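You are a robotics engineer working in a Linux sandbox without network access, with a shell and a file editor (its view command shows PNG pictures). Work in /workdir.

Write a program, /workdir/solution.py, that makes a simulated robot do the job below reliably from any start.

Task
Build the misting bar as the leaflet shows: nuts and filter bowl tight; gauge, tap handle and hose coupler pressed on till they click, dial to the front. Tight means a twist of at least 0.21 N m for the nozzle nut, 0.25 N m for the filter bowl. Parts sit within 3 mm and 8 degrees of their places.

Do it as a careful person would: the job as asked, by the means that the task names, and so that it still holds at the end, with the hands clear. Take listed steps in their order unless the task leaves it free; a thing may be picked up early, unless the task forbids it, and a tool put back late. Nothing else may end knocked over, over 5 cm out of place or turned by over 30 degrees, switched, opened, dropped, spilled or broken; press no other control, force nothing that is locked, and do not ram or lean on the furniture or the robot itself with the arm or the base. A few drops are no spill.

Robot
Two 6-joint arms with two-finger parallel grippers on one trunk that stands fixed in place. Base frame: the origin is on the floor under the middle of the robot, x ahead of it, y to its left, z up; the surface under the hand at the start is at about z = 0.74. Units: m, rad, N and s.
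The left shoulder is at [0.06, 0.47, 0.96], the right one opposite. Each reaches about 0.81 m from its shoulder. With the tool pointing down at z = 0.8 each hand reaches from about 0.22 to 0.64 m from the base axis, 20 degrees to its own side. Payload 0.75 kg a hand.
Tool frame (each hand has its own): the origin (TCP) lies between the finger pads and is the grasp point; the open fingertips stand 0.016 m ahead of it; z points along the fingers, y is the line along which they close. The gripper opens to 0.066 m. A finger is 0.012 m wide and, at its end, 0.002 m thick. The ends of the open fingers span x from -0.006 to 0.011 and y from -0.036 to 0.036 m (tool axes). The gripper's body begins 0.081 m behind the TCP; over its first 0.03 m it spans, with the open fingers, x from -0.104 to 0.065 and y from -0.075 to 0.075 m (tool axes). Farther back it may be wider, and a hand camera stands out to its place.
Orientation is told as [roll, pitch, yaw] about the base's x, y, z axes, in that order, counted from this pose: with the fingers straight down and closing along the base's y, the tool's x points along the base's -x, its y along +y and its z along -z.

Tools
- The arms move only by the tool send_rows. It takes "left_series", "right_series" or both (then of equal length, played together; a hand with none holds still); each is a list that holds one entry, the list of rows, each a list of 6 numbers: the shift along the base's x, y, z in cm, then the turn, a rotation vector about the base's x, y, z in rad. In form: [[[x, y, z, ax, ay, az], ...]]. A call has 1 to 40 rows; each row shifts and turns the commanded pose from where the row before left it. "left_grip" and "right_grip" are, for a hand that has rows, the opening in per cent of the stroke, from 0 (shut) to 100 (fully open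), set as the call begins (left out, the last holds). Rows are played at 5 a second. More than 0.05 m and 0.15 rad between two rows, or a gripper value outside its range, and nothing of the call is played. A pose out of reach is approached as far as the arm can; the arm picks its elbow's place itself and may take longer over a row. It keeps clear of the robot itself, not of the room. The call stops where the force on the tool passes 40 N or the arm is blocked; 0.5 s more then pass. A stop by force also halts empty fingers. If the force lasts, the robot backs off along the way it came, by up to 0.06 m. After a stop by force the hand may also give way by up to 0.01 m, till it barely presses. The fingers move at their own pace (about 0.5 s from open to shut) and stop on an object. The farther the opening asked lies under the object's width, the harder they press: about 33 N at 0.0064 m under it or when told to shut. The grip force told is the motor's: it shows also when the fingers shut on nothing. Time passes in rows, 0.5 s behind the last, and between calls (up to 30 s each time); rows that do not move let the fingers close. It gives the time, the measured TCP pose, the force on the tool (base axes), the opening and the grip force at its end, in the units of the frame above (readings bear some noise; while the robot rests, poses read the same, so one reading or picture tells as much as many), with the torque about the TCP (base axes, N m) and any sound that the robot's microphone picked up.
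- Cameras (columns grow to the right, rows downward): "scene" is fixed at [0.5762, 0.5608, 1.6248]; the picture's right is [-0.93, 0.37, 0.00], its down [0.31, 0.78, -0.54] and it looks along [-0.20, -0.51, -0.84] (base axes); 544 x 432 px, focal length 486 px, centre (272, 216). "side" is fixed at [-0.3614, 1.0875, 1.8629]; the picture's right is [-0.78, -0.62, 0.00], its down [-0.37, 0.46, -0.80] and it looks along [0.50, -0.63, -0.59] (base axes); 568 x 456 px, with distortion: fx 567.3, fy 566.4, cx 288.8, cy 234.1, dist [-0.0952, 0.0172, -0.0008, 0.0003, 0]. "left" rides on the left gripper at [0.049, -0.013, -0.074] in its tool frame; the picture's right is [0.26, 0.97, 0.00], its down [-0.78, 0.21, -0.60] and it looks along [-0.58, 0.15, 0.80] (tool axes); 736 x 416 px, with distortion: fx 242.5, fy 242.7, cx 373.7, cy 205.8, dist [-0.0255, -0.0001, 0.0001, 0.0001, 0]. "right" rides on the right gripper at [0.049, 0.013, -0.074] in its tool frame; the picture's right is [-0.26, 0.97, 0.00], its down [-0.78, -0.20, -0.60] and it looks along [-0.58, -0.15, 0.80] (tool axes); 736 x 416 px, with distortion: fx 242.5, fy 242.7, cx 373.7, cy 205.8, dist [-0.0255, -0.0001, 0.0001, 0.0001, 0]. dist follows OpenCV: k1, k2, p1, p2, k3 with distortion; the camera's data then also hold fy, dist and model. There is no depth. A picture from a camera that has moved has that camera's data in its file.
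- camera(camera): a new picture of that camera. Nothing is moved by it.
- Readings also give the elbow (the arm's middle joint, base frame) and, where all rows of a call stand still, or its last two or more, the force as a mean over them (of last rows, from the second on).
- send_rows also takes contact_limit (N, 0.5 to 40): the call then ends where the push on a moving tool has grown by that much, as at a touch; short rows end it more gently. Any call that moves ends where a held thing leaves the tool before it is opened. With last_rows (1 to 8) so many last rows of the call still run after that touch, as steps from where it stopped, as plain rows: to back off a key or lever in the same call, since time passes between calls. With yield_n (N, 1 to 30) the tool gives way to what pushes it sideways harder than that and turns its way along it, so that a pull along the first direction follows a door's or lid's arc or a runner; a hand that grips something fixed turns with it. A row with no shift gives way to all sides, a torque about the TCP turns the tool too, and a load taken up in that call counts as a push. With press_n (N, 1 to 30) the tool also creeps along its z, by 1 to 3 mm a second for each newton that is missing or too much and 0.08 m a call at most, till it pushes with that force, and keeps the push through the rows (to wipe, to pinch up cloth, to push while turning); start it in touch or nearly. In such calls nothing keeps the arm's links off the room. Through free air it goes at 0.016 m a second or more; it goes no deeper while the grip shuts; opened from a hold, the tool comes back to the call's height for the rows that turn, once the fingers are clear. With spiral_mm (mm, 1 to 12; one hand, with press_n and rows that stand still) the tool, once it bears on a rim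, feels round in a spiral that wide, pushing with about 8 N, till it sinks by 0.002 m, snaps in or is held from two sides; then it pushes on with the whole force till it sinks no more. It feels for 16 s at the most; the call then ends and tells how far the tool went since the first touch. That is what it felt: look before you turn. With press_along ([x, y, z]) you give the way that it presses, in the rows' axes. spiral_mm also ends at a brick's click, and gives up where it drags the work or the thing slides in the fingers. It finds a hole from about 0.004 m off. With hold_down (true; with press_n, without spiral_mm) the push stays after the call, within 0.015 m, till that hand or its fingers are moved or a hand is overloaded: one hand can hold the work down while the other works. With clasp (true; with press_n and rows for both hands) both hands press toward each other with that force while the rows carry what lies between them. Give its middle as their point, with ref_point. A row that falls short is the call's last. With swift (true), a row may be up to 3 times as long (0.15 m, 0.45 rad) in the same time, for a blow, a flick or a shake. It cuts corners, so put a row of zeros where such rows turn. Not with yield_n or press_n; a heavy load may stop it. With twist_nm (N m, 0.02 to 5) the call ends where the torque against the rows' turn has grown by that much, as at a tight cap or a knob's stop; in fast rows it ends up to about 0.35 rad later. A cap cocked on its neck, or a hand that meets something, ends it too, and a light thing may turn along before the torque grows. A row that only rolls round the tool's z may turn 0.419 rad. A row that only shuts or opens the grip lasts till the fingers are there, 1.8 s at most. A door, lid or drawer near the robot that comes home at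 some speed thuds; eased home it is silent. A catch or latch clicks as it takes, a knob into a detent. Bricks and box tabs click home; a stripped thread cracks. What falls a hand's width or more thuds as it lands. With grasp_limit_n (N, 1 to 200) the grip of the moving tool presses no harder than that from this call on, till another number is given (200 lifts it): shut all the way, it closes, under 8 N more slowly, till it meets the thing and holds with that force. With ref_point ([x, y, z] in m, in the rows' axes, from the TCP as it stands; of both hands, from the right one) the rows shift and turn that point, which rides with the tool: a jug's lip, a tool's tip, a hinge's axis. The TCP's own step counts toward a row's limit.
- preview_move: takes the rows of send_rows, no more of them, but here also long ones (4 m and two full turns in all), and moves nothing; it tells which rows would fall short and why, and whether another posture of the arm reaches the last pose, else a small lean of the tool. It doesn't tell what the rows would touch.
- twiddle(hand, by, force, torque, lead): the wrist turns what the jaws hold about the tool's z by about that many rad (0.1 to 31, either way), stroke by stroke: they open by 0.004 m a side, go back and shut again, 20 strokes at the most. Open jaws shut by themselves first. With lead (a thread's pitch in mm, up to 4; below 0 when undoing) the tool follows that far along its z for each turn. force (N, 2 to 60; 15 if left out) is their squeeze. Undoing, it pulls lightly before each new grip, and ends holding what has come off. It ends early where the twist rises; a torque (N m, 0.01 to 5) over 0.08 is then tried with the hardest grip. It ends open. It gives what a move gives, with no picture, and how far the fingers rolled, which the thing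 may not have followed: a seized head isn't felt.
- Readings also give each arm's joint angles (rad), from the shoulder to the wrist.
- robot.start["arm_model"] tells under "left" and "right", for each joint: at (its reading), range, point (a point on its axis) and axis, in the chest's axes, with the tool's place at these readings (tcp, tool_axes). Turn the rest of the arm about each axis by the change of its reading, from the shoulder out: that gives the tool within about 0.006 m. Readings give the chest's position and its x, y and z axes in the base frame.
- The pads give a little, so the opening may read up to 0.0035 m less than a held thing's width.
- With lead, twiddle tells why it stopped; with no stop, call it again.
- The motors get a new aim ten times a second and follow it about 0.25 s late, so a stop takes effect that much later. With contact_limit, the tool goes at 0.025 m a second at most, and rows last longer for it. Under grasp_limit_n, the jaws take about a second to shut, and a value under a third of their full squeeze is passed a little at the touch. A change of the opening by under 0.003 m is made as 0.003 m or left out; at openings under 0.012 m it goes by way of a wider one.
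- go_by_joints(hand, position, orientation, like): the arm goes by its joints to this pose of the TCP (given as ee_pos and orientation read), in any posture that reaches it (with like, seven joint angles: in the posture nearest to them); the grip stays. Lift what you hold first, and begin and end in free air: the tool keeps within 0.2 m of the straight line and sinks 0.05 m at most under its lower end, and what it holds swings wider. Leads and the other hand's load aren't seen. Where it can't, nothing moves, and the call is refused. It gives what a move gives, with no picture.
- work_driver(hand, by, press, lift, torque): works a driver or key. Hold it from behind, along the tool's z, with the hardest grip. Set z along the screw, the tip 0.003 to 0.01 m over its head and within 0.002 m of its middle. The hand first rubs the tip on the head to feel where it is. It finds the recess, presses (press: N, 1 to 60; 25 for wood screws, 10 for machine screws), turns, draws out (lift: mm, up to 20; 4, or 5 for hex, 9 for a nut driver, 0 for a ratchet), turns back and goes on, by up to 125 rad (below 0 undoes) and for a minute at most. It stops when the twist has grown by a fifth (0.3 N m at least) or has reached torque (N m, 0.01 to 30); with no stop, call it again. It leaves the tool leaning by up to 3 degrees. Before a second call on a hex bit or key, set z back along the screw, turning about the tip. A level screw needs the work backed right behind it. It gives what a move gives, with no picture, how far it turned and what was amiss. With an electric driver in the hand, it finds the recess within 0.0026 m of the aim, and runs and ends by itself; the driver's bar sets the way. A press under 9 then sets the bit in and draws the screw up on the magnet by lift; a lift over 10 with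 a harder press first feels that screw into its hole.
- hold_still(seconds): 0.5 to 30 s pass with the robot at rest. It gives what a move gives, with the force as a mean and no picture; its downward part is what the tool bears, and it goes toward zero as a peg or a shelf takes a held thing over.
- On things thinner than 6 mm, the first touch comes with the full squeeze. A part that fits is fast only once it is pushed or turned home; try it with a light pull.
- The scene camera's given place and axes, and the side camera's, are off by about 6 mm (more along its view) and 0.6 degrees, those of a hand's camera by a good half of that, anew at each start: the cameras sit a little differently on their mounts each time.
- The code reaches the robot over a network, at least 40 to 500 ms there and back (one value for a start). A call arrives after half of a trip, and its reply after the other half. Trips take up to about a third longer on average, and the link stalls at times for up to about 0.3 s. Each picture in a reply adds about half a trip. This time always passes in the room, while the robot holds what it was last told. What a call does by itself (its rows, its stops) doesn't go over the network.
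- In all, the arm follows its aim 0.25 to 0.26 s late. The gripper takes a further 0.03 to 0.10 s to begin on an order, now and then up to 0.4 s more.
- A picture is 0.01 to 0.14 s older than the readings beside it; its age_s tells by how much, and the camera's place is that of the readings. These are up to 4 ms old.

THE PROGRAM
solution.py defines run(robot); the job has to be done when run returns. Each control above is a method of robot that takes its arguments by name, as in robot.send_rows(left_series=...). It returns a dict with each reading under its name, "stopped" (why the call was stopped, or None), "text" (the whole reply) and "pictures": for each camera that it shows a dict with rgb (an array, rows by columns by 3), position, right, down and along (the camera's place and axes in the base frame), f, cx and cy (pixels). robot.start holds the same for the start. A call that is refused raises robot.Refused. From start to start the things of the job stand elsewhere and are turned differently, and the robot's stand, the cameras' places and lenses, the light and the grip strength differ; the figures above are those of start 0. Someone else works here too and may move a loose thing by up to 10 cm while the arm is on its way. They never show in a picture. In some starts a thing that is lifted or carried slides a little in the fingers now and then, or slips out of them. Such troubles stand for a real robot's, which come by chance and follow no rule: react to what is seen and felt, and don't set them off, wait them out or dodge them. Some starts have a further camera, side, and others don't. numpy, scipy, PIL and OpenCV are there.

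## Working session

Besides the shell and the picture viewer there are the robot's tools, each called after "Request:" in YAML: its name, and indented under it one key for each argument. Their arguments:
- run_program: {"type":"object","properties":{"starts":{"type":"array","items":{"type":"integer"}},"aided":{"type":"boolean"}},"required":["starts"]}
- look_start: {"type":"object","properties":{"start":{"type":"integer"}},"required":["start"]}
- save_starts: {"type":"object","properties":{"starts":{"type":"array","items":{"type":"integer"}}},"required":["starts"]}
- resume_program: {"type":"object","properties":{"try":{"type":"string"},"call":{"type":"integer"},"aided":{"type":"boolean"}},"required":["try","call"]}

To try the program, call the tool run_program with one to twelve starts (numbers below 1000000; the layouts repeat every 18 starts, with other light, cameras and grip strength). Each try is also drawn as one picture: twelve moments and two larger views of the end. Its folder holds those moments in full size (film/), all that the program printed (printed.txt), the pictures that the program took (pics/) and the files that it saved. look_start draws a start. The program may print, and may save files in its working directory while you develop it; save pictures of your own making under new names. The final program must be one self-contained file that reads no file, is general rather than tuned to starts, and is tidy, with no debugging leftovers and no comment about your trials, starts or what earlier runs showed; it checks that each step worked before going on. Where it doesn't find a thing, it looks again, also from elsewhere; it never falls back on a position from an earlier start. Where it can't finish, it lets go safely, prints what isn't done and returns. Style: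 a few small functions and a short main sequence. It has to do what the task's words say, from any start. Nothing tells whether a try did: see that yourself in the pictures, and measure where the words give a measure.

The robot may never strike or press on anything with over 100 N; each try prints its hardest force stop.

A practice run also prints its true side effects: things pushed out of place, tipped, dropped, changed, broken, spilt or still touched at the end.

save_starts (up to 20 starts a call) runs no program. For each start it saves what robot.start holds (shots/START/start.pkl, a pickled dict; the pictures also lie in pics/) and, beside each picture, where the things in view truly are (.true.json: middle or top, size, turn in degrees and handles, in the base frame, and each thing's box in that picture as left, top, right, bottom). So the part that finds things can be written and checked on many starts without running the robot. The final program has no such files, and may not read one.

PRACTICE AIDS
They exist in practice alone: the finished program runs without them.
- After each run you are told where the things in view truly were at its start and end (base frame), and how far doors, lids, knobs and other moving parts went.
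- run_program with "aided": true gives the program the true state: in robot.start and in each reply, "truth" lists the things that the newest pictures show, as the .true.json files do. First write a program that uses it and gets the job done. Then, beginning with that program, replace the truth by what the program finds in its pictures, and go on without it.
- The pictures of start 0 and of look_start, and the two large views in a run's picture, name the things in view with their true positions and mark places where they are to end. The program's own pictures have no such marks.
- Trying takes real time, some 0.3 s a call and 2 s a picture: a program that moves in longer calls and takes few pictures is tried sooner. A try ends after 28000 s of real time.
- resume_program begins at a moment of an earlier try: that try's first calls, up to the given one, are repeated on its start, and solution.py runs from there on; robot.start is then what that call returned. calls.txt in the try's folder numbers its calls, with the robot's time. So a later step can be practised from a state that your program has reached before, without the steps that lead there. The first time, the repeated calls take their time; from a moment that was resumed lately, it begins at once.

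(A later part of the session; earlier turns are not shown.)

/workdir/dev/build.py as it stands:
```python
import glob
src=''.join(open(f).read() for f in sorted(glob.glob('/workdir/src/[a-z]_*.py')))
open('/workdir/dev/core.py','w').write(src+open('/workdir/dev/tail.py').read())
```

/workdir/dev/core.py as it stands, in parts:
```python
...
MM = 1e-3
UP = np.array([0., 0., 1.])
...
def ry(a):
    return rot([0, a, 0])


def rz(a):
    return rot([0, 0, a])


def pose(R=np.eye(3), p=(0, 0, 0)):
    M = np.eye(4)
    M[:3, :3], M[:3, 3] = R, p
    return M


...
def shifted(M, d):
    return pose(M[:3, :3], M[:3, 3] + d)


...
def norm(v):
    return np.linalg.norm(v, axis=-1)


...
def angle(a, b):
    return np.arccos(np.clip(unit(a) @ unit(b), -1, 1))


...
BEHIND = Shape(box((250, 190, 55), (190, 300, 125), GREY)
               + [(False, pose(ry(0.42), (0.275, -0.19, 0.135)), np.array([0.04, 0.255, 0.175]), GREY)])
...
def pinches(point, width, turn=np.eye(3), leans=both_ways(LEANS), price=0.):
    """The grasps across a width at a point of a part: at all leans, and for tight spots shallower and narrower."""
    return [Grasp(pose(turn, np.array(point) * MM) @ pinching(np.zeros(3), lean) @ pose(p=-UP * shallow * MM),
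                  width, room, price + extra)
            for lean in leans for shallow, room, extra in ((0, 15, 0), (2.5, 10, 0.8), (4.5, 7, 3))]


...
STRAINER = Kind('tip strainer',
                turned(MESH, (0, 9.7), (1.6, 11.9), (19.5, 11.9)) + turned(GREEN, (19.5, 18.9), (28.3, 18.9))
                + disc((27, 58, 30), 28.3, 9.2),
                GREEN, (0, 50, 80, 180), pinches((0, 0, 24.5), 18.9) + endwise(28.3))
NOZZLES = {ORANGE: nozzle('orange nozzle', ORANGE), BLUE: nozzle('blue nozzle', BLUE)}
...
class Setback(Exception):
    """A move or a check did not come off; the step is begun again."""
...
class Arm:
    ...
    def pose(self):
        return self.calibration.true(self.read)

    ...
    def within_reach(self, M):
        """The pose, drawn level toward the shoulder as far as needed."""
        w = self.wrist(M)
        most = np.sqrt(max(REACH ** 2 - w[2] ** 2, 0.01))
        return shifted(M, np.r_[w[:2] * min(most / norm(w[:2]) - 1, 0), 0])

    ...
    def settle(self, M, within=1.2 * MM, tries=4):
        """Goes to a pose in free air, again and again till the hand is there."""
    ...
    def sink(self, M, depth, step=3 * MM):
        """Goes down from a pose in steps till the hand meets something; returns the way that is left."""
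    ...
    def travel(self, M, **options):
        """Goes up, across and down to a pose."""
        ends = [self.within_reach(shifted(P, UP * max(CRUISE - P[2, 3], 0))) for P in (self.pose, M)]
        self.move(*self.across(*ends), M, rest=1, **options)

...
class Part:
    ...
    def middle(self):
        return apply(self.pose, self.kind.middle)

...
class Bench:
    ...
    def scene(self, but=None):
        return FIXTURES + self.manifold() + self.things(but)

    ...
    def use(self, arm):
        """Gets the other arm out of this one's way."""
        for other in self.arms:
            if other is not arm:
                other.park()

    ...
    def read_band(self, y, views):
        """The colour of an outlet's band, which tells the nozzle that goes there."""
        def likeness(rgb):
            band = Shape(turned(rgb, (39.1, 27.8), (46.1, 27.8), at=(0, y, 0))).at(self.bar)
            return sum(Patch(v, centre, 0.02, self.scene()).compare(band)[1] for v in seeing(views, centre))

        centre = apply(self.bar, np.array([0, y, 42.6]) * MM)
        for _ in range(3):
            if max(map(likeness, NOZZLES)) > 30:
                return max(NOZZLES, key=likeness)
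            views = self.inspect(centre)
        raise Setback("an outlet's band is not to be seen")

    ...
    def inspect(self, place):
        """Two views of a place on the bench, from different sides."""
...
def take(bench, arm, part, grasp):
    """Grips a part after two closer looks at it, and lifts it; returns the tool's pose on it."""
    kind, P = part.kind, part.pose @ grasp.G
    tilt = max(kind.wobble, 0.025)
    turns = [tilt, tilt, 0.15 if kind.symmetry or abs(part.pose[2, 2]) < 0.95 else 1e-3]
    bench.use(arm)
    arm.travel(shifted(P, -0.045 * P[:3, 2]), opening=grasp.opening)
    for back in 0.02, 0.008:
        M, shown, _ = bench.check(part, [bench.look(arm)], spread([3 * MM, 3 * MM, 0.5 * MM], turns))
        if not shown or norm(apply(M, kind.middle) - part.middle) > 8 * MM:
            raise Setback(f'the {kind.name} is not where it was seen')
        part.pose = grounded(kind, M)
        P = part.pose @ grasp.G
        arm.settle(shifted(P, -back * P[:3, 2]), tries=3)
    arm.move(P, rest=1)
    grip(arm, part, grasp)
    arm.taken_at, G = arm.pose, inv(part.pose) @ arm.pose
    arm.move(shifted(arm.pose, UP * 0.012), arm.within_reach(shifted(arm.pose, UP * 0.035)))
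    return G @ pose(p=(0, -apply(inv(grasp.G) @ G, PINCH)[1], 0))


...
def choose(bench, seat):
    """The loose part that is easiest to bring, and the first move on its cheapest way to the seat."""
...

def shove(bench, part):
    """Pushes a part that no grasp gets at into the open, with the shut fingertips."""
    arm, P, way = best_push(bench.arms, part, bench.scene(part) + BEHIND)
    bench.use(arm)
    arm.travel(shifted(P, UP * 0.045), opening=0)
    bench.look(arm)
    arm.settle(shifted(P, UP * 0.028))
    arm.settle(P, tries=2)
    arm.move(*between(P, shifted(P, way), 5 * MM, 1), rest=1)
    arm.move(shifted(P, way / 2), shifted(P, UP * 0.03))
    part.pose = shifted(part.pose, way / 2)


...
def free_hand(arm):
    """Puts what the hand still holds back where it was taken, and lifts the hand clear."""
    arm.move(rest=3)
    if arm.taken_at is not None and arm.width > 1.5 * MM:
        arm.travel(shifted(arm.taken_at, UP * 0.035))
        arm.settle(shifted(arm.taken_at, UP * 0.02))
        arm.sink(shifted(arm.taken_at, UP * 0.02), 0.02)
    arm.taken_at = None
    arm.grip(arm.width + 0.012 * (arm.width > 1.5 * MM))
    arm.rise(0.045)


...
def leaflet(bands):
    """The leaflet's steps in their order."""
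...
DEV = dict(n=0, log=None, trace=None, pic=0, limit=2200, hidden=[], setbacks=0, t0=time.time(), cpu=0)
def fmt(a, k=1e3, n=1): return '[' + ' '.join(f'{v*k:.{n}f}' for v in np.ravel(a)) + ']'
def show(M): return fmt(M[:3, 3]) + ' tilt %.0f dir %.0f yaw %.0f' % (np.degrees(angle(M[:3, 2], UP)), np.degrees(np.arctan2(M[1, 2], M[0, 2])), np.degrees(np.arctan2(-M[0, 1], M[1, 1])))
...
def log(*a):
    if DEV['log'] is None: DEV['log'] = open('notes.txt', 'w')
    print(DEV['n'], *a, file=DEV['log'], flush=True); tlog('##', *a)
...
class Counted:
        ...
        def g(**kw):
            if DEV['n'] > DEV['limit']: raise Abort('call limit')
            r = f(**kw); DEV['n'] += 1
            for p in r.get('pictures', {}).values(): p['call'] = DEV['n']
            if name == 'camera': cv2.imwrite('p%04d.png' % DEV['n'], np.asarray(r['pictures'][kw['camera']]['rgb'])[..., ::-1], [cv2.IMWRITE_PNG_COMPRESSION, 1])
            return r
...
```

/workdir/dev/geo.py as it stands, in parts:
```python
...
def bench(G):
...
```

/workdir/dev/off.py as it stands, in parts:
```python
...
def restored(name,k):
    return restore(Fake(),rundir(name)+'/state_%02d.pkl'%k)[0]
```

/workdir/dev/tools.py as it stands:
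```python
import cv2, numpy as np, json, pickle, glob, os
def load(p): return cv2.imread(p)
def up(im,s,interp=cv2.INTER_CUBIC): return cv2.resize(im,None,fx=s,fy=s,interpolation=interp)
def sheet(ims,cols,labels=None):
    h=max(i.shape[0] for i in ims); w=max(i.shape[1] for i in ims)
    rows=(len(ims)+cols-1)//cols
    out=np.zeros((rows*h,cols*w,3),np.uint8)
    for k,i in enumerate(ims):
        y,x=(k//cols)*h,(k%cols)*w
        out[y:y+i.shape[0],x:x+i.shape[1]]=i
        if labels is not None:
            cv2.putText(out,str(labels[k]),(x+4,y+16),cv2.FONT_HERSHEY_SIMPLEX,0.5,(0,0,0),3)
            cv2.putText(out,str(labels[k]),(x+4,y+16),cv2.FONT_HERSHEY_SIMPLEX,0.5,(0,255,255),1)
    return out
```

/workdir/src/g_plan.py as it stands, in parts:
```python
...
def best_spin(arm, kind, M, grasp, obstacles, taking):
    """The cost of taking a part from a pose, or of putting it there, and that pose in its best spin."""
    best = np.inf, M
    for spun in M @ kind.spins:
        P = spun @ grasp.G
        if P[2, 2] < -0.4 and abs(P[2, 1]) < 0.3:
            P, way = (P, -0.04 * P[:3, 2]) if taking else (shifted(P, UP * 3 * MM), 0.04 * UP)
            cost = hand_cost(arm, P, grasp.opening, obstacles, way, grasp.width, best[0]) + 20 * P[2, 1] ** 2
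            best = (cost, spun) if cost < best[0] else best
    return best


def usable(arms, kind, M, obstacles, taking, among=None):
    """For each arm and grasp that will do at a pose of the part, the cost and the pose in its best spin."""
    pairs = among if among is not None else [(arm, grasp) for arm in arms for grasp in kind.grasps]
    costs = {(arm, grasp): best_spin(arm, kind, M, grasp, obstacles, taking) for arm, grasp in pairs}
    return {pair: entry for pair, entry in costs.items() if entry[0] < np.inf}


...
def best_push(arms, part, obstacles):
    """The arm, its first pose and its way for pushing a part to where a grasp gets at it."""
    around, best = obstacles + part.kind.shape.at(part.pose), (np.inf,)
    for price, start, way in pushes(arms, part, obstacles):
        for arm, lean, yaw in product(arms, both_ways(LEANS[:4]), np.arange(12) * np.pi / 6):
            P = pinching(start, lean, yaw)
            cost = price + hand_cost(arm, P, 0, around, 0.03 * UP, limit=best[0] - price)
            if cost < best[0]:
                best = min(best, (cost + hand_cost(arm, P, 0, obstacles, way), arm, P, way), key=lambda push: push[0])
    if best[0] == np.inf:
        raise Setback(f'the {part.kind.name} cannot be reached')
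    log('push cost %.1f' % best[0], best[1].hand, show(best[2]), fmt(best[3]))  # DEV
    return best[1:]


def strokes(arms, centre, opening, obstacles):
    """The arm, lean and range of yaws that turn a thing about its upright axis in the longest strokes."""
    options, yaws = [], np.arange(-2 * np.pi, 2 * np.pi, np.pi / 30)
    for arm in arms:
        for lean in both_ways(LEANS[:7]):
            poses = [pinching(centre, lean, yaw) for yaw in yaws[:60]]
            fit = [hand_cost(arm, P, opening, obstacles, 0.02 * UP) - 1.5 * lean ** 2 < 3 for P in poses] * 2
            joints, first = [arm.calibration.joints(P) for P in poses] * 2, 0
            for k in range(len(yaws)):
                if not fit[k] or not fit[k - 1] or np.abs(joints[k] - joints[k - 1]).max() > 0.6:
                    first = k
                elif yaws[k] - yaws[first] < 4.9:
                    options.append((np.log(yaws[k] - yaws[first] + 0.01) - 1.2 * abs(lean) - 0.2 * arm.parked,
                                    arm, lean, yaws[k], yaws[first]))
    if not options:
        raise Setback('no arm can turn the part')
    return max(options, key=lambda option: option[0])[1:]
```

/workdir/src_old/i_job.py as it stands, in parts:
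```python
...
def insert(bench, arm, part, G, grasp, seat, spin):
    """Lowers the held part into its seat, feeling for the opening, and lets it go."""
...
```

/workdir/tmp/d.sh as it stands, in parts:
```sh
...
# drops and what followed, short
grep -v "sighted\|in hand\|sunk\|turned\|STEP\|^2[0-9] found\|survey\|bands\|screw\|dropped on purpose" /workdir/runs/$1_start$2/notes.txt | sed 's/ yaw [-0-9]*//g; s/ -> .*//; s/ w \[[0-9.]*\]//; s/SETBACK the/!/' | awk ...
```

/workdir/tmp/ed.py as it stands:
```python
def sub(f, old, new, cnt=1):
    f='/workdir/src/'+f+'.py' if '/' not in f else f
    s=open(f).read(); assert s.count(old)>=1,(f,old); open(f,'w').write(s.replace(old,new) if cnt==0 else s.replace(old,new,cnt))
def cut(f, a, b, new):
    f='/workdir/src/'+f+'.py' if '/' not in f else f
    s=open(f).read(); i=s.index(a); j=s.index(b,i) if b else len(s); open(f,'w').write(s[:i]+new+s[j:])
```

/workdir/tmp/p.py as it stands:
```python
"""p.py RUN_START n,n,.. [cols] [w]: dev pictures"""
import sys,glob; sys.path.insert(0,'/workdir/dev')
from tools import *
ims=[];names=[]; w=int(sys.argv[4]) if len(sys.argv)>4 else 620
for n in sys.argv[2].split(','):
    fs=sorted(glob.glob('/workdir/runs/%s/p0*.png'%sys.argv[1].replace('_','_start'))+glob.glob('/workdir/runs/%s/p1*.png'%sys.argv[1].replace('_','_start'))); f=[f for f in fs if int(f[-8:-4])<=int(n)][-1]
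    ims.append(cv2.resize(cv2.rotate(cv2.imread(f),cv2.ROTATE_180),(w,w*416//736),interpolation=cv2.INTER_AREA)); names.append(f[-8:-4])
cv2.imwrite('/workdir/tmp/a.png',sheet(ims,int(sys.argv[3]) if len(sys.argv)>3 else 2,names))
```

```bash
cd /workdir/tmp; python - <<'E'
from ed import *
sub('h_bench','''        for _ in range(3):
            if max(map(likeness, NOZZLES)) > 30:
                return max(NOZZLES, key=likeness)
            views = self.inspect(centre)
''','''        for aside in (0.06, 0.08, 0), (0, -0.1, 0), (-0.07, 0.07, 0), (0, 0, 0):
            if max(map(likeness, NOZZLES)) > 25:
                return max(NOZZLES, key=likeness)
            views = self.inspect(centre + aside)
''')
sub('i_job','''        arm.travel(shifted(arm.taken_at, UP * 0.035))
        arm.settle(shifted(arm.taken_at, UP * 0.02))
        arm.sink(shifted(arm.taken_at, UP * 0.02), 0.02)
''','''        above = arm.within_reach(shifted(arm.taken_at, UP * 0.05))
        arm.travel(above)
        arm.sink(above, 0.05)
''')
sub('g_plan','''    """The arm, its first pose and its way for pushing a part to where a grasp gets at it."""''','''    """The cost, the arm, its first pose and its way for pushing a part to where a grasp gets at it."""''')
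cut('g_plan','''    if best[0] == np.inf:
        raise Setback(f'the {part.kind.name} cannot be reached')''','''

def strokes''','''    return best
''')
cut('i_job','def shove(','    bench.use(arm)\n    arm.travel(shifted(P, UP * 0.045), opening=0)','''def shove(bench, blocked):
    """Pushes a part that no grasp gets at, or else a loose neighbour of it, into the open with the shut fingertips."""
    crowd = [part for part in bench.parts if not part.fitted and norm(part.middle - blocked.middle) < 0.07]
    for part in sorted(crowd, key=lambda part: norm(part.middle - blocked.middle)):
        cost, *push = best_push(bench.arms, part, bench.scene(part) + BEHIND)
        if cost < np.inf:
            break
    else:
        raise Setback(f'the {blocked.kind.name} cannot be reached')
    bench.in_doubt, (arm, P, way) = part, push
    log('push', part.kind.name, 'cost %.1f' % cost, arm.hand, show(P), fmt(way))  # DEV
''')
E
cd ..; sed -n '/^def best_push/,/^def strokes/p' src/g_plan.py; python mk.py final; cat > tmp/q7.py <<'E'
import sys; sys.path.insert(0,'/workdir/dev')
from off import *
b=restored('038_1013',8)
blocked=min(b.parts,key=lambda p:norm(p.middle[:2]-[-0.08,0.26]))
for part in [part for part in b.parts if not part.fitted and norm(part.middle - blocked.middle) < 0.07]:
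    r=best_push(b.arms,part,b.scene(part)+BEHIND); print(part.kind.name,r[0],*( [show(r[2]),fmt(r[3])] if len(r)>1 else []))
    if len(r)>1:
        part.pose=shifted(part.pose,r[3]*0.8)
        print(len(usable(b.arms,blocked.kind,blocked.pose,b.scene(blocked)+BEHIND,True)), best_push(b.arms,blocked,b.scene(blocked)+BEHIND)[0])
E
python tmp/q7.py
```

```text
def best_push(arms, part, obstacles):
    """The cost, the arm, its first pose and its way for pushing a part to where a grasp gets at it."""
    around, best = obstacles + part.kind.shape.at(part.pose), (np.inf,)
    for price, start, way in pushes(arms, part, obstacles):
        for arm, lean, yaw in product(arms, both_ways(LEANS[:4]), np.arange(12) * np.pi / 6):
            P = pinching(start, lean, yaw)
            cost = price + hand_cost(arm, P, 0, around, 0.03 * UP, limit=best[0] - price)
            if cost < best[0]:
                best = min(best, (cost + hand_cost(arm, P, 0, obstacles, way), arm, P, way), key=lambda push: push[0])
    return best


def strokes(arms, centre, opening, obstacles):
1856 lines
unused [] long []
nozzle nut -5.372583770010796 [-139.6 257.2 20.1] tilt 168 dir 90 yaw -90 [56.4 -23.3 0.0]
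0 -0.6675717075324905
blue nozzle -0.6675717075324905 [-64.1 257.6 21.2] tilt 180 dir 0 yaw -90 [-55.0 0.0 0.0]
2 -7.935096979557041
```

```bash
cd /workdir; python mk.py dev "range(18)" go s=80 c=0.75
```

```text
1977 lines
```

Request:
run_program:
  starts: [1009,1028,1012,1014,1031,1016]

```text
start 1009: the program ran to its end; ended at 2863 s after 1491 calls; force stops 0; side effects: none; picture: runs/039_start1009/film.png
truly, at the start (base frame, m): misting manifold middle [0.498, -0.021, 0.78], turned -90.0 degrees; tip strainer middle [0.354, 0.295, 0.762], turned -147.0 degrees; misting nozzle middle [0.472, 0.288, 0.76], turned -99.0 degrees; tip strainer middle [0.597, 0.305, 0.762], turned 137.0 degrees; misting nozzle middle [0.411, 0.23, 0.76], turned 1.0 degrees; tip strainer middle [0.326, 0.353, 0.762], turned 107.0 degrees; misting nozzle middle [0.513, 0.298, 0.76], turned -48.0 degrees; tip strainer middle [0.594, 0.234, 0.762], turned -72.0 degrees; misting nozzle middle [0.449, 0.389, 0.76], turned 113.0 degrees; sealing ring middle [0.471, -0.322, 0.759], turned -90.0 degrees; filter screen middle [0.571, -0.503, 0.767], turned -98.0 degrees; nozzle nut middle [0.332, 0.4, 0.761], turned -59.0 degrees; nozzle nut middle [0.303, 0.291, 0.761], turned -110.0 degrees; nozzle nut middle [0.501, 0.376, 0.761], turned -172.0 degrees; nozzle nut middle [0.582, 0.385, 0.761], turned -30.0 degrees; filter bowl middle [0.59, -0.34, 0.776], turned 79.0 degrees
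truly, at the end (base frame, m): misting manifold middle [0.497, -0.021, 0.78], turned -89.0 degrees; tip strainer middle [0.495, 0.075, 0.803], turned -176.0 degrees; misting nozzle middle [0.495, 0.075, 0.823], turned -175.0 degrees; tip strainer middle [0.494, 0.133, 0.803], turned 140.0 degrees; misting nozzle middle [0.496, 0.017, 0.823], turned -134.0 degrees; tip strainer middle [0.494, 0.191, 0.803], turned -104.0 degrees; misting nozzle middle [0.494, 0.191, 0.823], turned -118.0 degrees; tip strainer middle [0.496, 0.017, 0.803], turned -86.0 degrees; misting nozzle middle [0.494, 0.133, 0.823], turned 113.0 degrees; sealing ring middle [0.498, -0.056, 0.796], turned -53.0 degrees; filter screen middle [0.497, -0.056, 0.821], turned -56.0 degrees; nozzle nut middle [0.494, 0.191, 0.811], turned -71.0 degrees; nozzle nut middle [0.496, 0.017, 0.811], turned -83.0 degrees; nozzle nut middle [0.495, 0.133, 0.811], turned 156.0 degrees; nozzle nut middle [0.496, 0.075, 0.811], turned -53.0 degrees; filter bowl middle [0.497, -0.056, 0.826], turned -163.0 degrees
the left arm was stopped: dropped on purpose
the left arm was stopped: dropped on purpose
no grasp gets at the tip strainer
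no grasp gets at the tip strainer
no grasp gets at the tip strainer
no tip strainer is to be seen
the tip strainer is not where it was seen
no tip strainer is to be seen
no grasp gets at the tip strainer
the left arm was stopped: dropped on purpose
the left arm was stopped: dropped on purpose
the left arm was stopped: dropped on purpose
the left arm was stopped: dropped on purpose
the left arm was stopped: dropped on purpose
the left arm was stopped: dropped on purpose
the left arm was stopped: dropped on purpose
the right arm was stopped: dropped on purpose
the right arm was stopped: dropped on purpose
the right arm was stopped: dropped on purpose
the right arm was stopped: stopped in row 11 (right hand): the held thing left the tool; the commanded pose is now the measured one
the right arm was stopped: dropped on purpose
the right arm was stopped: dropped on purpose
the right arm was stopped: dropped on purpose

start 1028: the program ran to its end; ended at 2532 s after 1368 calls; force stops 0; side effects: none; picture: runs/039_start1028/film.png
truly, at the start (base frame, m): misting manifold middle [0.495, -0.08, 0.78], turned -90.0 degrees; tip strainer middle [0.346, 0.163, 0.762], turned -74.0 degrees; misting nozzle middle [0.324, 0.311, 0.76], turned 91.0 degrees; tip strainer middle [0.512, 0.241, 0.762], turned 154.0 degrees; misting nozzle middle [0.6, 0.232, 0.76], turned 37.0 degrees; tip strainer middle [0.596, 0.184, 0.762], turned -159.0 degrees; misting nozzle middle [0.319, 0.27, 0.76], turned -158.0 degrees; tip strainer middle [0.473, 0.238, 0.76], turned 67.0 degrees; misting nozzle middle [0.519, 0.298, 0.756], turned 173.0 degrees; sealing ring middle [0.465, -0.38, 0.759], turned -90.0 degrees; filter screen middle [0.521, -0.542,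 0.767], turned 62.0 degrees; nozzle nut middle [0.315, 0.21, 0.761], turned -162.0 degrees; nozzle nut middle [0.434, 0.313, 0.761], turned 25.0 degrees; nozzle nut middle [0.49, 0.322, 0.761], turned -90.0 degrees; nozzle nut middle [0.599, 0.292, 0.761], turned 12.0 degrees; filter bowl middle [0.324, -0.367, 0.776], turned 178.0 degrees
truly, at the end (base frame, m): misting manifold middle [0.494, -0.08, 0.78], turned -90.0 degrees; tip strainer middle [0.494, 0.132, 0.803], turned -69.0 degrees; misting nozzle middle [0.493, 0.132, 0.823], turned 105.0 degrees; tip strainer middle [0.493, 0.074, 0.803], turned 168.0 degrees; misting nozzle middle [0.493, 0.075, 0.823], turned 35.0 degrees; tip strainer middle [0.493, 0.016, 0.803], turned -174.0 degrees; misting nozzle middle [0.493, 0.016, 0.823], turned 144.0 degrees; tip strainer middle [0.494, -0.042, 0.803], turned 72.0 degrees; misting nozzle middle [0.494, -0.042, 0.823], turned -95.0 degrees; sealing ring middle [0.494, -0.115, 0.796], turned -40.0 degrees; filter screen middle [0.494, -0.115, 0.821], turned 33.0 degrees; nozzle nut middle [0.493, 0.132, 0.811], turned -159.0 degrees; nozzle nut middle [0.493, 0.074, 0.811], turned -8.0 degrees; nozzle nut middle [0.494, -0.042, 0.811], turned -52.0 degrees; nozzle nut middle [0.493, 0.016, 0.811], turned -40.0 degrees; filter bowl middle [0.494, -0.115, 0.826], turned 51.0 degrees
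the left arm was stopped: dropped on purpose
the left arm was stopped: dropped on purpose
the left arm was stopped: dropped on purpose
the left arm was stopped: dropped on purpose
the left arm was stopped: dropped on purpose
no grasp gets at the orange nozzle
no grasp gets at the orange nozzle
the left arm was stopped: dropped on purpose
the left arm was stopped: dropped on purpose
the left arm was stopped: dropped on purpose
the left arm was stopped: dropped on purpose
the right arm was stopped: dropped on purpose
the sealing ring is not where it was seen
the right arm was stopped: dropped on purpose
the right arm was stopped: dropped on purpose
the right arm was stopped: dropped on purpose
the gauge does not go in
the right arm was stopped: dropped on purpose
the right arm was stopped: dropped on purpose

start 1012: the program ran to its end; ended at 3678 s after 1617 calls; force stops 0; side effects: none; picture: runs/039_start1012/film.png
truly, at the start (base frame, m): misting manifold middle [0.445, -0.03, 0.78], turned -90.0 degrees; tip strainer middle [0.31, 0.409, 0.762], turned 147.0 degrees; misting nozzle middle [0.269, 0.406, 0.76], turned 122.0 degrees; tip strainer middle [0.296, 0.283, 0.762], turned -10.0 degrees; misting nozzle middle [0.276, 0.359, 0.76], turned 93.0 degrees; tip strainer middle [0.296, 0.33, 0.762], turned -10.0 degrees; misting nozzle middle [0.535, 0.313, 0.76], turned -36.0 degrees; tip strainer middle [0.329, 0.223, 0.762], turned 79.0 degrees; misting nozzle middle [0.536, 0.203, 0.76], turned -18.0 degrees; sealing ring middle [0.415, -0.33, 0.759], turned -90.0 degrees; filter screen middle [0.454, -0.396, 0.775], turned -80.0 degrees; nozzle nut middle [0.273, 0.212, 0.761], turned 58.0 degrees; nozzle nut middle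 [0.38, 0.372, 0.761], turned -90.0 degrees; nozzle nut middle [0.44, 0.372, 0.761], turned -90.0 degrees; nozzle nut middle [0.5, 0.372, 0.761], turned -90.0 degrees; filter bowl middle [0.318, -0.261, 0.776], turned -177.0 degrees
truly, at the end (base frame, m): misting manifold middle [0.444, -0.029, 0.78], turned -90.0 degrees; tip strainer middle [0.443, 0.124, 0.803], turned 156.0 degrees; misting nozzle middle [0.443, 0.183, 0.823], turned 109.0 degrees; tip strainer middle [0.444, 0.009, 0.803], turned 38.0 degrees; misting nozzle middle [0.442, 0.124, 0.823], turned 78.0 degrees; tip strainer middle [0.443, 0.182, 0.803], turned -11.0 degrees; misting nozzle middle [0.444, 0.067, 0.823], turned -14.0 degrees; tip strainer middle [0.444, 0.066, 0.803], turned 130.0 degrees; misting nozzle middle [0.538, 0.109, 0.759], turned -9.0 degrees; sealing ring middle [0.443, -0.065, 0.796], turned -49.0 degrees; filter screen middle [0.538, -0.024, 0.761], turned -70.0 degrees; nozzle nut middle [0.443, 0.009, 0.808], turned 162.0 degrees; nozzle nut middle [0.443, 0.183, 0.811], turned -119.0 degrees; nozzle nut middle [0.443, 0.067, 0.811], turned 13.0 degrees; nozzle nut middle [0.443, 0.125, 0.811], turned -171.0 degrees; filter bowl middle [0.444, -0.064, 0.826], turned 174.0 degrees
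the left arm was stopped: dropped on purpose
the left arm was stopped: dropped on purpose
the left arm was stopped: dropped on purpose
the left arm was stopped: dropped on purpose
the left arm was stopped: dropped on purpose
the left arm was stopped: dropped on purpose
the left arm was stopped: dropped on purpose
the blue nozzle is not where it was seen
no grasp gets at the blue nozzle
the blue nozzle cannot be reached
the blue nozzle cannot be reached
the blue nozzle cannot be reached
the blue nozzle cannot be reached
the blue nozzle cannot be reached
the blue nozzle cannot be reached
the blue nozzle cannot be reached
the blue nozzle cannot be reached
the blue nozzle cannot be reached
the blue nozzle cannot be reached
the blue nozzle cannot be reached
FAILED 7 blue nozzle
the left arm was stopped: dropped on purpose
the left arm was stopped: dropped on purpose
the left arm was stopped: dropped on purpose
the nozzle nut was missed
the left arm was stopped: dropped on purpose
the nozzle nut is not tight
the right arm was stopped: dropped on purpose
the right arm was stopped: dropped on purpose
no grasp gets at the filter screen
the filter screen is not where it was seen
no filter screen is to be seen
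no filter screen is to be seen
the filter screen cannot be reached
the filter screen cannot be reached
no filter screen is to be seen
the filter screen is not where it was seen
no filter screen is to be seen
no filter screen is to be seen
no filter screen is to be seen
the filter screen cannot be reached
no filter screen is to be seen
FAILED 13 filter screen
the right arm was stopped: dropped on purpose
the right arm was stopped: dropped on purpose
the right arm was stopped: dropped on purpose

start 1014: the program ran to its end; ended at 2288 s after 1194 calls; force stops 0; side effects: none; picture: runs/039_start1014/film.png
truly, at the start (base frame, m): misting manifold middle [0.495, -0.03, 0.78], turned -90.0 degrees; tip strainer middle [0.325, 0.332, 0.762], turned 145.0 degrees; misting nozzle middle [0.315, 0.394, 0.76], turned -162.0 degrees; tip strainer middle [0.395, 0.218, 0.756], turned -45.0 degrees; misting nozzle middle [0.582, 0.257, 0.76], turned 30.0 degrees; tip strainer middle [0.363, 0.225, 0.762], turned 171.0 degrees; misting nozzle middle [0.434, 0.405, 0.76], turned -99.0 degrees; tip strainer middle [0.306, 0.233, 0.762], turned 100.0 degrees; misting nozzle middle [0.565, 0.209, 0.76], turned 174.0 degrees; sealing ring middle [0.465, -0.33, 0.759], turned -90.0 degrees; filter screen middle [0.505, -0.41, 0.775], turned 175.0 degrees; nozzle nut middle [0.399, 0.355, 0.761], turned 14.0 degrees; nozzle nut middle [0.509, 0.368, 0.761], turned -158.0 degrees; nozzle nut middle [0.343, 0.284, 0.761], turned -81.0 degrees; nozzle nut middle [0.588, 0.383, 0.761], turned 60.0 degrees; filter bowl middle [0.555, -0.33, 0.776], turned -90.0 degrees
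truly, at the end (base frame, m): misting manifold middle [0.492, -0.029, 0.78], turned -89.0 degrees; tip strainer middle [0.49, 0.125, 0.803], turned 0.0 degrees; misting nozzle middle [0.489, 0.182, 0.823], turned 119.0 degrees; tip strainer middle [0.491, 0.008, 0.803], turned -45.0 degrees; misting nozzle middle [0.491, 0.008, 0.823], turned -1.0 degrees; tip strainer middle [0.49, 0.066, 0.803], turned 4.0 degrees; misting nozzle middle [0.49, 0.067, 0.823], turned 17.0 degrees; tip strainer middle [0.489, 0.183, 0.803], turned 127.0 degrees; misting nozzle middle [0.49, 0.124, 0.823], turned 173.0 degrees; sealing ring middle [0.492, -0.064, 0.796], turned -126.0 degrees; filter screen middle [0.492, -0.065, 0.821], turned -139.0 degrees; nozzle nut middle [0.49, 0.067, 0.811], turned 89.0 degrees; nozzle nut middle [0.489, 0.183, 0.811], turned -175.0 degrees; nozzle nut middle [0.491, 0.009, 0.811], turned -102.0 degrees; nozzle nut middle [0.49, 0.125, 0.811], turned -144.0 degrees; filter bowl middle [0.492, -0.064, 0.826], turned -37.0 degrees
the left arm was stopped: dropped on purpose
the left arm was stopped: dropped on purpose
the tip strainer did not stay as it was set down
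the left arm was stopped: dropped on purpose
the left arm was stopped: dropped on purpose
the left arm was stopped: dropped on purpose
the left arm was stopped: dropped on purpose
the left arm was stopped: dropped on purpose
the nozzle nut did not stay as it was set down
the left arm was stopped: dropped on purpose
the left arm was stopped: dropped on purpose
the right arm was stopped: dropped on purpose
the right arm was stopped: dropped on purpose
the right arm was stopped: dropped on purpose
the right arm was stopped: dropped on purpose

start 1031: the program ran to its end; ended at 3399 s after 1696 calls; force stops 0; side effects: none; picture: runs/039_start1031/film.png
truly, at the start (base frame, m): misting manifold middle [0.445, 0.02, 0.78], turned -90.0 degrees; tip strainer middle [0.531, 0.357, 0.762], turned 106.0 degrees; misting nozzle middle [0.264, 0.417, 0.76], turned 94.0 degrees; tip strainer middle [0.46, 0.413, 0.762], turned 178.0 degrees; misting nozzle middle [0.286, 0.272, 0.76], turned 85.0 degrees; tip strainer middle [0.44, 0.305, 0.765], turned -90.0 degrees; misting nozzle middle [0.279, 0.334, 0.76], turned -73.0 degrees; tip strainer middle [0.5, 0.305, 0.765], turned -90.0 degrees; misting nozzle middle [0.527, 0.399, 0.76], turned -139.0 degrees; sealing ring middle [0.415, -0.28, 0.759], turned -90.0 degrees; filter screen middle [0.446, -0.46, 0.767], turned -138.0 degrees; nozzle nut middle [0.332, 0.272, 0.761], turned 127.0 degrees; nozzle nut middle [0.319, 0.396, 0.761], turned 129.0 degrees; nozzle nut middle [0.463, 0.457, 0.761], turned 60.0 degrees; nozzle nut middle [0.535, 0.444, 0.761], turned -72.0 degrees; filter bowl middle [0.527, -0.237, 0.776], turned -84.0 degrees
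truly, at the end (base frame, m): misting manifold middle [0.444, 0.02, 0.78], turned -90.0 degrees; misting nozzle middle [0.443, 0.116, 0.823], turned 124.0 degrees; tip strainer middle [0.459, 0.332, 0.762], turned 113.0 degrees; misting nozzle middle [0.443, 0.175, 0.823], turned 128.0 degrees; tip strainer middle [0.443, 0.116, 0.803], turned -54.0 degrees; misting nozzle middle [0.513, 0.223, 0.757], turned -59.0 degrees; misting nozzle middle [0.443, 0.059, 0.823], turned -22.0 degrees; sealing ring middle [0.443, -0.015, 0.796], turned 163.0 degrees; filter screen middle [0.444, -0.014, 0.821], turned -83.0 degrees; nozzle nut middle [0.443, 0.116, 0.811], turned 81.0 degrees; nozzle nut middle [0.444, 0.058, 0.811], turned -158.0 degrees; nozzle nut middle [0.443, 0.232, 0.811], turned 41.0 degrees; nozzle nut middle [0.443, 0.174, 0.811], turned -159.0 degrees; filter bowl middle [0.444, -0.015, 0.826], turned 120.0 degrees; pressure gauge middle [0.444, -0.085, 0.821], turned -88.0 degrees; tap handle middle [0.444, -0.141, 0.808], turned -90.0 degrees
the left arm was stopped: dropped on purpose
no grasp gets at the tip strainer
no grasp gets at the tip strainer
no grasp gets at the tip strainer
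no tip strainer is to be seen
no grasp gets at the tip strainer
no grasp gets at the tip strainer
no grasp gets at the tip strainer
no grasp gets at the tip strainer
no tip strainer is to be seen
no tip strainer is to be seen
no grasp gets at the tip strainer
no grasp gets at the tip strainer
no grasp gets at the tip strainer
FAILED 0 tip strainer
the left arm was stopped: dropped on purpose
the left arm was stopped: dropped on purpose
the left arm was stopped: dropped on purpose
the orange nozzle does not sit in its place
the left arm was stopped: dropped on purpose
the orange nozzle does not sit in its place
the orange nozzle does not sit in its place
the orange nozzle does not sit in its place
the orange nozzle does not sit in its place
the orange nozzle does not sit in its place
the orange nozzle does not sit in its place
the orange nozzle does not sit in its place
the orange nozzle does not sit in its place
the orange nozzle does not sit in its place
the orange nozzle does not sit in its place
the orange nozzle does not sit in its place
FAILED 4 orange nozzle
the left arm was stopped: dropped on purpose
the left arm was stopped: dropped on purpose
the left arm was stopped: dropped on purpose
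the left arm was stopped: dropped on purpose
the left arm was stopped: dropped on purpose
the left arm was stopped: dropped on purpose
the left arm was stopped: dropped on purpose
the right arm was stopped: dropped on purpose
the right arm was stopped: dropped on purpose
the right arm was stopped: dropped on purpose
the right arm was stopped: dropped on purpose
the right arm was stopped: dropped on purpose
the hose coupler is not where it was seen

start 1016: the program ran to its end; ended at 2396 s after 1167 calls; force stops 0; side effects: none; picture: runs/039_start1016/film.png
truly, at the start (base frame, m): misting manifold middle [0.495, 0.07, 0.78], turned -90.0 degrees; tip strainer middle [0.328, 0.378, 0.756], turned 70.0 degrees; misting nozzle middle [0.437, 0.459, 0.76], turned 144.0 degrees; tip strainer middle [0.402, 0.385, 0.762], turned -56.0 degrees; misting nozzle middle [0.501, 0.388, 0.76], turned 144.0 degrees; tip strainer middle [0.305, 0.387, 0.762], turned 101.0 degrees; misting nozzle middle [0.425, 0.504, 0.76], turned -97.0 degrees; tip strainer middle [0.308, 0.462, 0.762], turned 58.0 degrees; misting nozzle middle [0.59, 0.38, 0.76], turned -4.0 degrees; sealing ring middle [0.465, -0.23, 0.759], turned -90.0 degrees; filter screen middle [0.573, -0.353, 0.775], turned -91.0 degrees; nozzle nut middle [0.315, 0.509, 0.761], turned 109.0 degrees; nozzle nut middle [0.499, 0.468, 0.761], turned -148.0 degrees; nozzle nut middle [0.405, 0.301, 0.761], turned 1.0 degrees; nozzle nut middle [0.55, 0.472, 0.761], turned -90.0 degrees; filter bowl middle [0.555, -0.23, 0.776], turned -90.0 degrees
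truly, at the end (base frame, m): misting manifold middle [0.494, 0.071, 0.78], turned -90.0 degrees; tip strainer middle [0.493, 0.109, 0.803], turned -75.0 degrees; misting nozzle middle [0.493, 0.167, 0.823], turned 169.0 degrees; tip strainer middle [0.493, 0.225, 0.803], turned 120.0 degrees; misting nozzle middle [0.493, 0.224, 0.823], turned -158.0 degrees; tip strainer middle [0.493, 0.167, 0.803], turned 36.0 degrees; misting nozzle middle [0.493, 0.282, 0.823], turned -57.0 degrees; tip strainer middle [0.493, 0.283, 0.803], turned 50.0 degrees; misting nozzle middle [0.493, 0.109, 0.823], turned -51.0 degrees; sealing ring middle [0.494, 0.036, 0.796], turned 0.0 degrees; filter screen middle [0.493, 0.036, 0.821], turned -19.0 degrees; nozzle nut middle [0.493, 0.167, 0.811], turned 68.0 degrees; nozzle nut middle [0.493, 0.283, 0.811], turned 166.0 degrees; nozzle nut middle [0.493, 0.225, 0.811], turned -28.0 degrees; nozzle nut middle [0.494, 0.109, 0.811], turned -92.0 degrees; filter bowl middle [0.494, 0.036, 0.826], turned -55.0 degrees
the left arm was stopped: dropped on purpose
the left arm was stopped: dropped on purpose
no grasp gets at the tip strainer
the tip strainer did not stay as it was set down
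the left arm was stopped: dropped on purpose
the tip strainer was missed
the left arm was stopped: dropped on purpose
the left arm was stopped: dropped on purpose
the left arm was stopped: dropped on purpose
the left arm was stopped: dropped on purpose
the right arm was stopped: dropped on purpose
the right arm was stopped: dropped on purpose
the right arm was stopped: dropped on purpose
the hose coupler is not where it was seen
the right arm was stopped: dropped on purpose
```

```bash
cd /workdir; f(){ awk -v a=$2 -v b=$3 '$1>=a && $1<=b' runs/039_start$1/notes.txt | grep -v "sighted 0.00\|in hand\|sunk\|turned\|STEP\|survey\|bands\|on purpose" | sed 's/ yaw [-0-9]*//g; s/ -> .*//; s/ w \[[0-9.]*\]//; s/SETBACK/!/; s/tip strainer/TS/' | cut -c1-130; }; echo 1031; f 1031 27 330 | grep -v "^2[0-9] found"; echo 1009; n=$(grep -m1 "no grasp" runs/039_start1009/notes.txt | cut -d' ' -f1); f 1009 $((n-25)) $((n+150))
```

```text
1031
31 found nozzle nut 714 [91.2 424.4 0.0] tilt 0 dir -174
31 found filter bowl 691 [82.3 -256.9 0.1] tilt 0 dir 159
31 found sealing ring 671 [-29.9 -300.0 9.5] tilt 0 dir -138
31 found nozzle nut 670 [18.6 437.6 0.0] tilt 0 dir -151
31 found gauge 550 [-30.3 -385.2 3.9] tilt 0 dir 177
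31 found nozzle nut 549 [-126.0 376.0 0.0] tilt 0 dir 46
31 found hose coupler 480 [-156.0 -366.0 14.2] tilt 90 dir 4
31 found tap handle 421 [-114.8 -290.0 0.0] tilt 0 dir 122
31 found filter screen 324 [1.2 -480.0 -7.5] tilt 0 dir 101
31 found TS 294 [55.2 285.0 2.7] tilt 0 dir -145
31 found TS 249 [-4.9 285.0 2.7] tilt 0 dir -138
31 found TS 248 [86.4 337.1 0.0] tilt 0 dir -146
31 found TS 200 [15.3 393.3 0.0] tilt 0 dir -159
31 found orange nozzle 197 [-181.0 397.1 0.0] tilt 0 dir -44
31 found orange nozzle 180 [-165.9 314.0 0.0] tilt 0 dir -67
31 found blue nozzle 166 [82.4 379.0 0.0] tilt 0 dir -178
31 found nozzle nut 142 [-113.0 251.9 0.0] tilt 0 dir -16
31 found blue nozzle 131 [-159.0 251.9 0.0] tilt 0 dir -27
31 TS direct left cost 0.0 lean 0 [15.3 393.3 0.0] tilt 0 dir -159
42    way 17 True [38 38 38 38 38 38 38 38 38 38 38 38 38 62 80 80 80]
45 DROP at [-8.4 343.6 73.7]
60 found TS 48 [-30.7 313.8 28.4] tilt 180 dir 91
60 ! no grasp gets at the TS
71 found TS 34 [-31.7 314.1 28.4] tilt 180 dir -86
71 push TS cost -5.3 left [-6.2 314.1 21.0] tilt 180 dir 0 [-61.0 0.0 0.0]
77 ! no grasp gets at the TS
92 found TS 37 [-84.1 315.0 28.4] tilt 180 dir 51
92 push TS cost 4.7 left [-101.6 323.6 21.0] tilt 180 dir 0 [23.1 -9.6 0.0]
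98 ! no grasp gets at the TS
138 ! no TS is to be seen
143 found TS 31 [-77.8 311.5 28.4] tilt 180 dir -153
143 push TS cost -4.9 left [-100.1 317.1 20.1] tilt 168 dir -90 [61.0 0.0 0.0]
149 ! no grasp gets at the TS
160 found TS 42 [-28.9 310.8 28.4] tilt 180 dir -40
160 push TS cost -5.0 left [-51.2 316.4 20.1] tilt 168 dir -90 [61.0 0.0 0.0]
166 ! no grasp gets at the TS
181 found TS 54 [23.3 309.7 28.4] tilt 180 dir 94
181 push TS cost -4.5 left [45.6 315.4 20.1] tilt 168 dir -90 [-61.0 0.0 0.0]
187 ! no grasp gets at the TS
202 found TS 50 [-25.3 309.0 28.4] tilt 180 dir 74
202 push TS cost -4.0 left [-47.6 314.7 20.1] tilt 168 dir -90 [61.0 0.0 0.0]
210 ! no grasp gets at the TS
250 ! no TS is to be seen
284 ! no TS is to be seen
293 found TS 67 [26.7 311.4 28.4] tilt 180 dir 46
293 push TS cost -4.9 left [49.0 317.0 20.1] tilt 168 dir -90 [-61.0 0.0 0.0]
299 ! no grasp gets at the TS
310 found TS 37 [-23.1 312.9 28.4] tilt 180 dir 26
310 push TS cost -4.9 left [-45.4 316.1 21.0] tilt 180 dir 0 [61.0 0.0 0.0]
316 ! no grasp gets at the TS
327 found TS 26 [26.9 314.6 28.4] tilt 180 dir -173
327 push TS cost 5.5 left [48.2 323.1 21.4] tilt 168 dir 0 [-19.4 -8.0 0.0]
1009
67    sighted 0.85 True [0.3 -0.1 0.7 -0.3 5.1 -0.0] z [40.6]
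67 TS direct left cost 0.2 lean 12 [101.5 326.0 0.0] tilt 0 dir -166
76    way 19 True [36 42 42 42 42 54 84 90 90 90 84 36 36 36 36 66 78 78 78]
79 DROP at [6.3 233.1 128.1]
86 found TS 52 [70.5 265.7 21.3] tilt 117 dir -161
86 ! no grasp gets at the TS
101 found TS 45 [27.6 250.5 5.5] tilt 78 dir 17
101 push TS cost -6.0 left [70.4 253.8 21.6] tilt 168 dir -90 [-61.0 0.0 0.0]
107 ! no grasp gets at the TS
114 found TS 71 [-19.9 243.9 5.6] tilt 79 dir 16
114 push TS cost -4.7 left [-28.5 247.2 21.4] tilt 168 dir -90 [55.0 0.0 0.0]
121 ! no grasp gets at the TS
161 ! no TS is to be seen
178 found TS 121 [53.9 265.3 3.7] tilt 52 dir -98
178 TS direct left cost 2.7 lean 57 [53.9 265.3 3.7] tilt 52 dir -98
180 ! the TS is not where it was seen
220 ! no TS is to be seen
229 found TS 50 [26.3 250.7 6.1] tilt 81 dir 18
229 push TS cost -5.1 left [69.1 254.4 21.4] tilt 168 dir -90 [-61.0 0.0 0.0]
```

```bash
cd /workdir; f(){ awk -v a=$2 -v b=$3 '$1>=a && $1<=b' runs/039_start$1/notes.txt | grep -v "sighted 0.00\|in hand\|sunk\|turned\|STEP\|survey\|bands\|on purpose" | sed 's/ yaw [-0-9]*//g; s/ -> .*//; s/ w \[[0-9.]*\]//; s/SETBACK/!/; s/tip strainer/TS/' | cut -c1-130; }; n=$(grep -m1 "blue nozzle is not where" runs/039_start1012/notes.txt | cut -d' ' -f1); f 1012 $((n-25)) $((n+25)); echo;  n=$(grep -m1 "no grasp gets at the filter screen" runs/039_start1012/notes.txt | cut -d' ' -f1); f 1012 $((n-25)) $((n+130))
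```

```text
264    sighted 0.71 True [0.5 -0.9 1.1 -3.5 -7.8 0.0] z [63.2]
264 blue nozzle direct left cost 2.6 lean 24 [91.3 232.9 0.0] tilt 0 dir -179
272    way 19 True [36 42 42 42 78 102 102 102 102 102 102 90 36 36 36 42 84 90 90]
275 DROP at [65.7 207.2 72.2]
282 found blue nozzle 176 [67.6 205.1 0.0] tilt 0 dir -171
282 blue nozzle direct left cost 0.4 lean 12 [67.6 205.1 0.0] tilt 0 dir -171
284 ! the blue nozzle is not where it was seen
291 found blue nozzle 166 [96.3 133.2 1.8] tilt 42 dir 112
291 ! no grasp gets at the blue nozzle
298 found blue nozzle 191 [96.6 133.5 1.8] tilt 42 dir 113
298 ! the blue nozzle cannot be reached
305 found blue nozzle 194 [96.4 133.3 1.8] tilt 42 dir 113
305 ! the blue nozzle cannot be reached

942 DROP at [-15.5 -34.0 133.6]
965 found filter screen 56 [41.6 10.5 61.3] tilt 151 dir -159
965 ! no grasp gets at the filter screen
990 found filter screen 84 [20.7 -4.7 14.3] tilt 28 dir 37
990 filter screen direct right cost 1.9 lean 42 [20.7 -4.7 14.3] tilt 28 dir 37
992 ! the filter screen is not where it was seen
1034 ! no filter screen is to be seen
1068 ! no filter screen is to be seen
1085 found filter screen 62 [41.4 10.6 61.1] tilt 152 dir -156
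1085 ! the filter screen cannot be reached
```

```bash
cd /workdir; grep -c "" /dev/null; for r in 027 028 029 030 031 032; do grep -H "not where it was seen" runs/${r}_*/printed.txt; done | cut -c1-100; cat > tmp/q7.py <<'E'
import sys; sys.path.insert(0,'/workdir/dev')
from off import *
def tryit(name,k,kind,M,near):
    b=restored(name,k); seat=[s for s in leaflet(b.bands) if s.kind is kind][0]; seat=leaflet(b.bands)[k]
    b.parts.remove(min([p for p in b.parts if p.kind is kind],key=lambda p:norm(p.middle[:2]-near))); part=Part(kind,M); b.parts.append(part)
    core.DEV['hidden']=[p for p in b.parts if p is not part]
    obs=b.scene(part)+BEHIND; t=time.time()
    takes=usable(b.arms,kind,part.pose,obs,True)
    print(len(takes),[(a.hand[0],round(np.degrees(angle(g.G[:3,2],-UP))),round(g.width*1e3),round(c[0],1)) for (a,g),c in takes.items()][:8])
    p,move=choose(b,seat); print('  ->',round(move[0],1),*([round(np.degrees(angle(move[2].G[:3,2],-UP))),move[2].width,show(move[4])] if len(move)>1 else []),'t %.0f'%(time.time()-t))
def P(x,y,z,tilt,d): return pose(rz(np.radians(d))@ry(np.radians(tilt)),np.array([x,y,z])*MM)
if __name__=='__main__':
 for more in (0,1):
  if more: STRAINER.grasps+=pinches((0,0,7),11.9,price=2)
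  for x in (-30,-84,25): tryit('039_1031',0,STRAINER,P(x,314,28.4,180,0),[0.015,0.393])
  tryit('039_1009',2,STRAINER,P(27.6,250.5,5.5,78,17),[0.1,0.326])
  tryit('039_1009',2,STRAINER,P(-19.9,243.9,5.6,79,16),[0.1,0.326])
E
python tmp/q7.py | sed 's/np.float64//g'; python tmp/p.py 039_1012 280,282,284,291 2 600
```

```text
0
runs/027_start22/printed.txt:the tip strainer is not where it was seen
runs/027_start22/printed.txt:the tap handle is not where it was seen
runs/027_start22/printed.txt:the hose coupler is not where it was seen
runs/027_start24/printed.txt:the tip strainer is not where it was seen
runs/027_start24/printed.txt:the tip strainer is not where it was seen
runs/027_start24/printed.txt:the sealing ring is not where it was seen
runs/027_start29/printed.txt:the tip strainer is not where it was seen
runs/027_start8/printed.txt:the sealing ring is not where it was seen
runs/029_start43/printed.txt:the orange nozzle is not where it was seen
runs/029_start43/printed.txt:the tap handle is not where it was seen
runs/029_start47/printed.txt:the orange nozzle is not where it was seen
runs/029_start50/printed.txt:the orange nozzle is not where it was seen
runs/029_start52/printed.txt:the tap handle is not where it was seen
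runs/030_start58/printed.txt:the blue nozzle is not where it was seen
runs/030_start59/printed.txt:the blue nozzle is not where it was seen
runs/030_start64/printed.txt:the orange nozzle is not where it was seen
runs/030_start67/printed.txt:the tap handle is not where it was seen
runs/031_start74/printed.txt:the orange nozzle is not where it was seen
runs/031_start75/printed.txt:the tip strainer is not where it was seen
runs/031_start79/printed.txt:the orange nozzle is not where it was seen
runs/031_start81/printed.txt:the orange nozzle is not where it was seen
runs/031_start87/printed.txt:the blue nozzle is not where it was seen
runs/032_start100/printed.txt:the tip strainer is not where it was seen
runs/032_start90/printed.txt:the orange nozzle is not where it was seen
runs/032_start90/printed.txt:the gauge is not where it was seen
runs/032_start90/printed.txt:the gauge is not where it was seen
runs/032_start93/printed.txt:the tip strainer is not where it was seen
runs/032_start93/printed.txt:the tip strainer is not where it was seen
runs/032_start98/printed.txt:the tap handle is not where it was seen
Still running in the background as job /tmp/bash_jobs.1000/01b265ce611b (pid 12442).
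```

View /workdir/tmp/a.png

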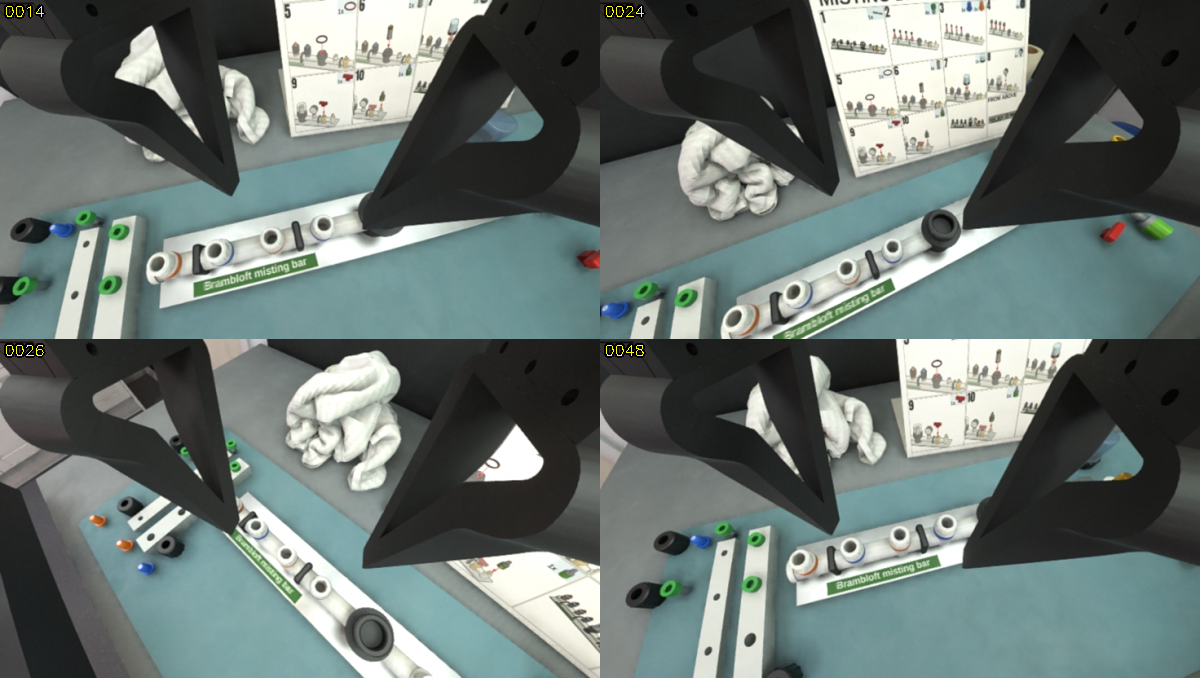

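```bash
cat /tmp/bash_jobs.1000/01b265ce611b/stdout | tail -n +31; cat /tmp/bash_jobs.1000/01b265ce611b/stderr; ps aux | grep python | head -5
```

```text
agent    12680  0.0  0.0   4320  2612 ?        S    14:49   0:00 grep python
```

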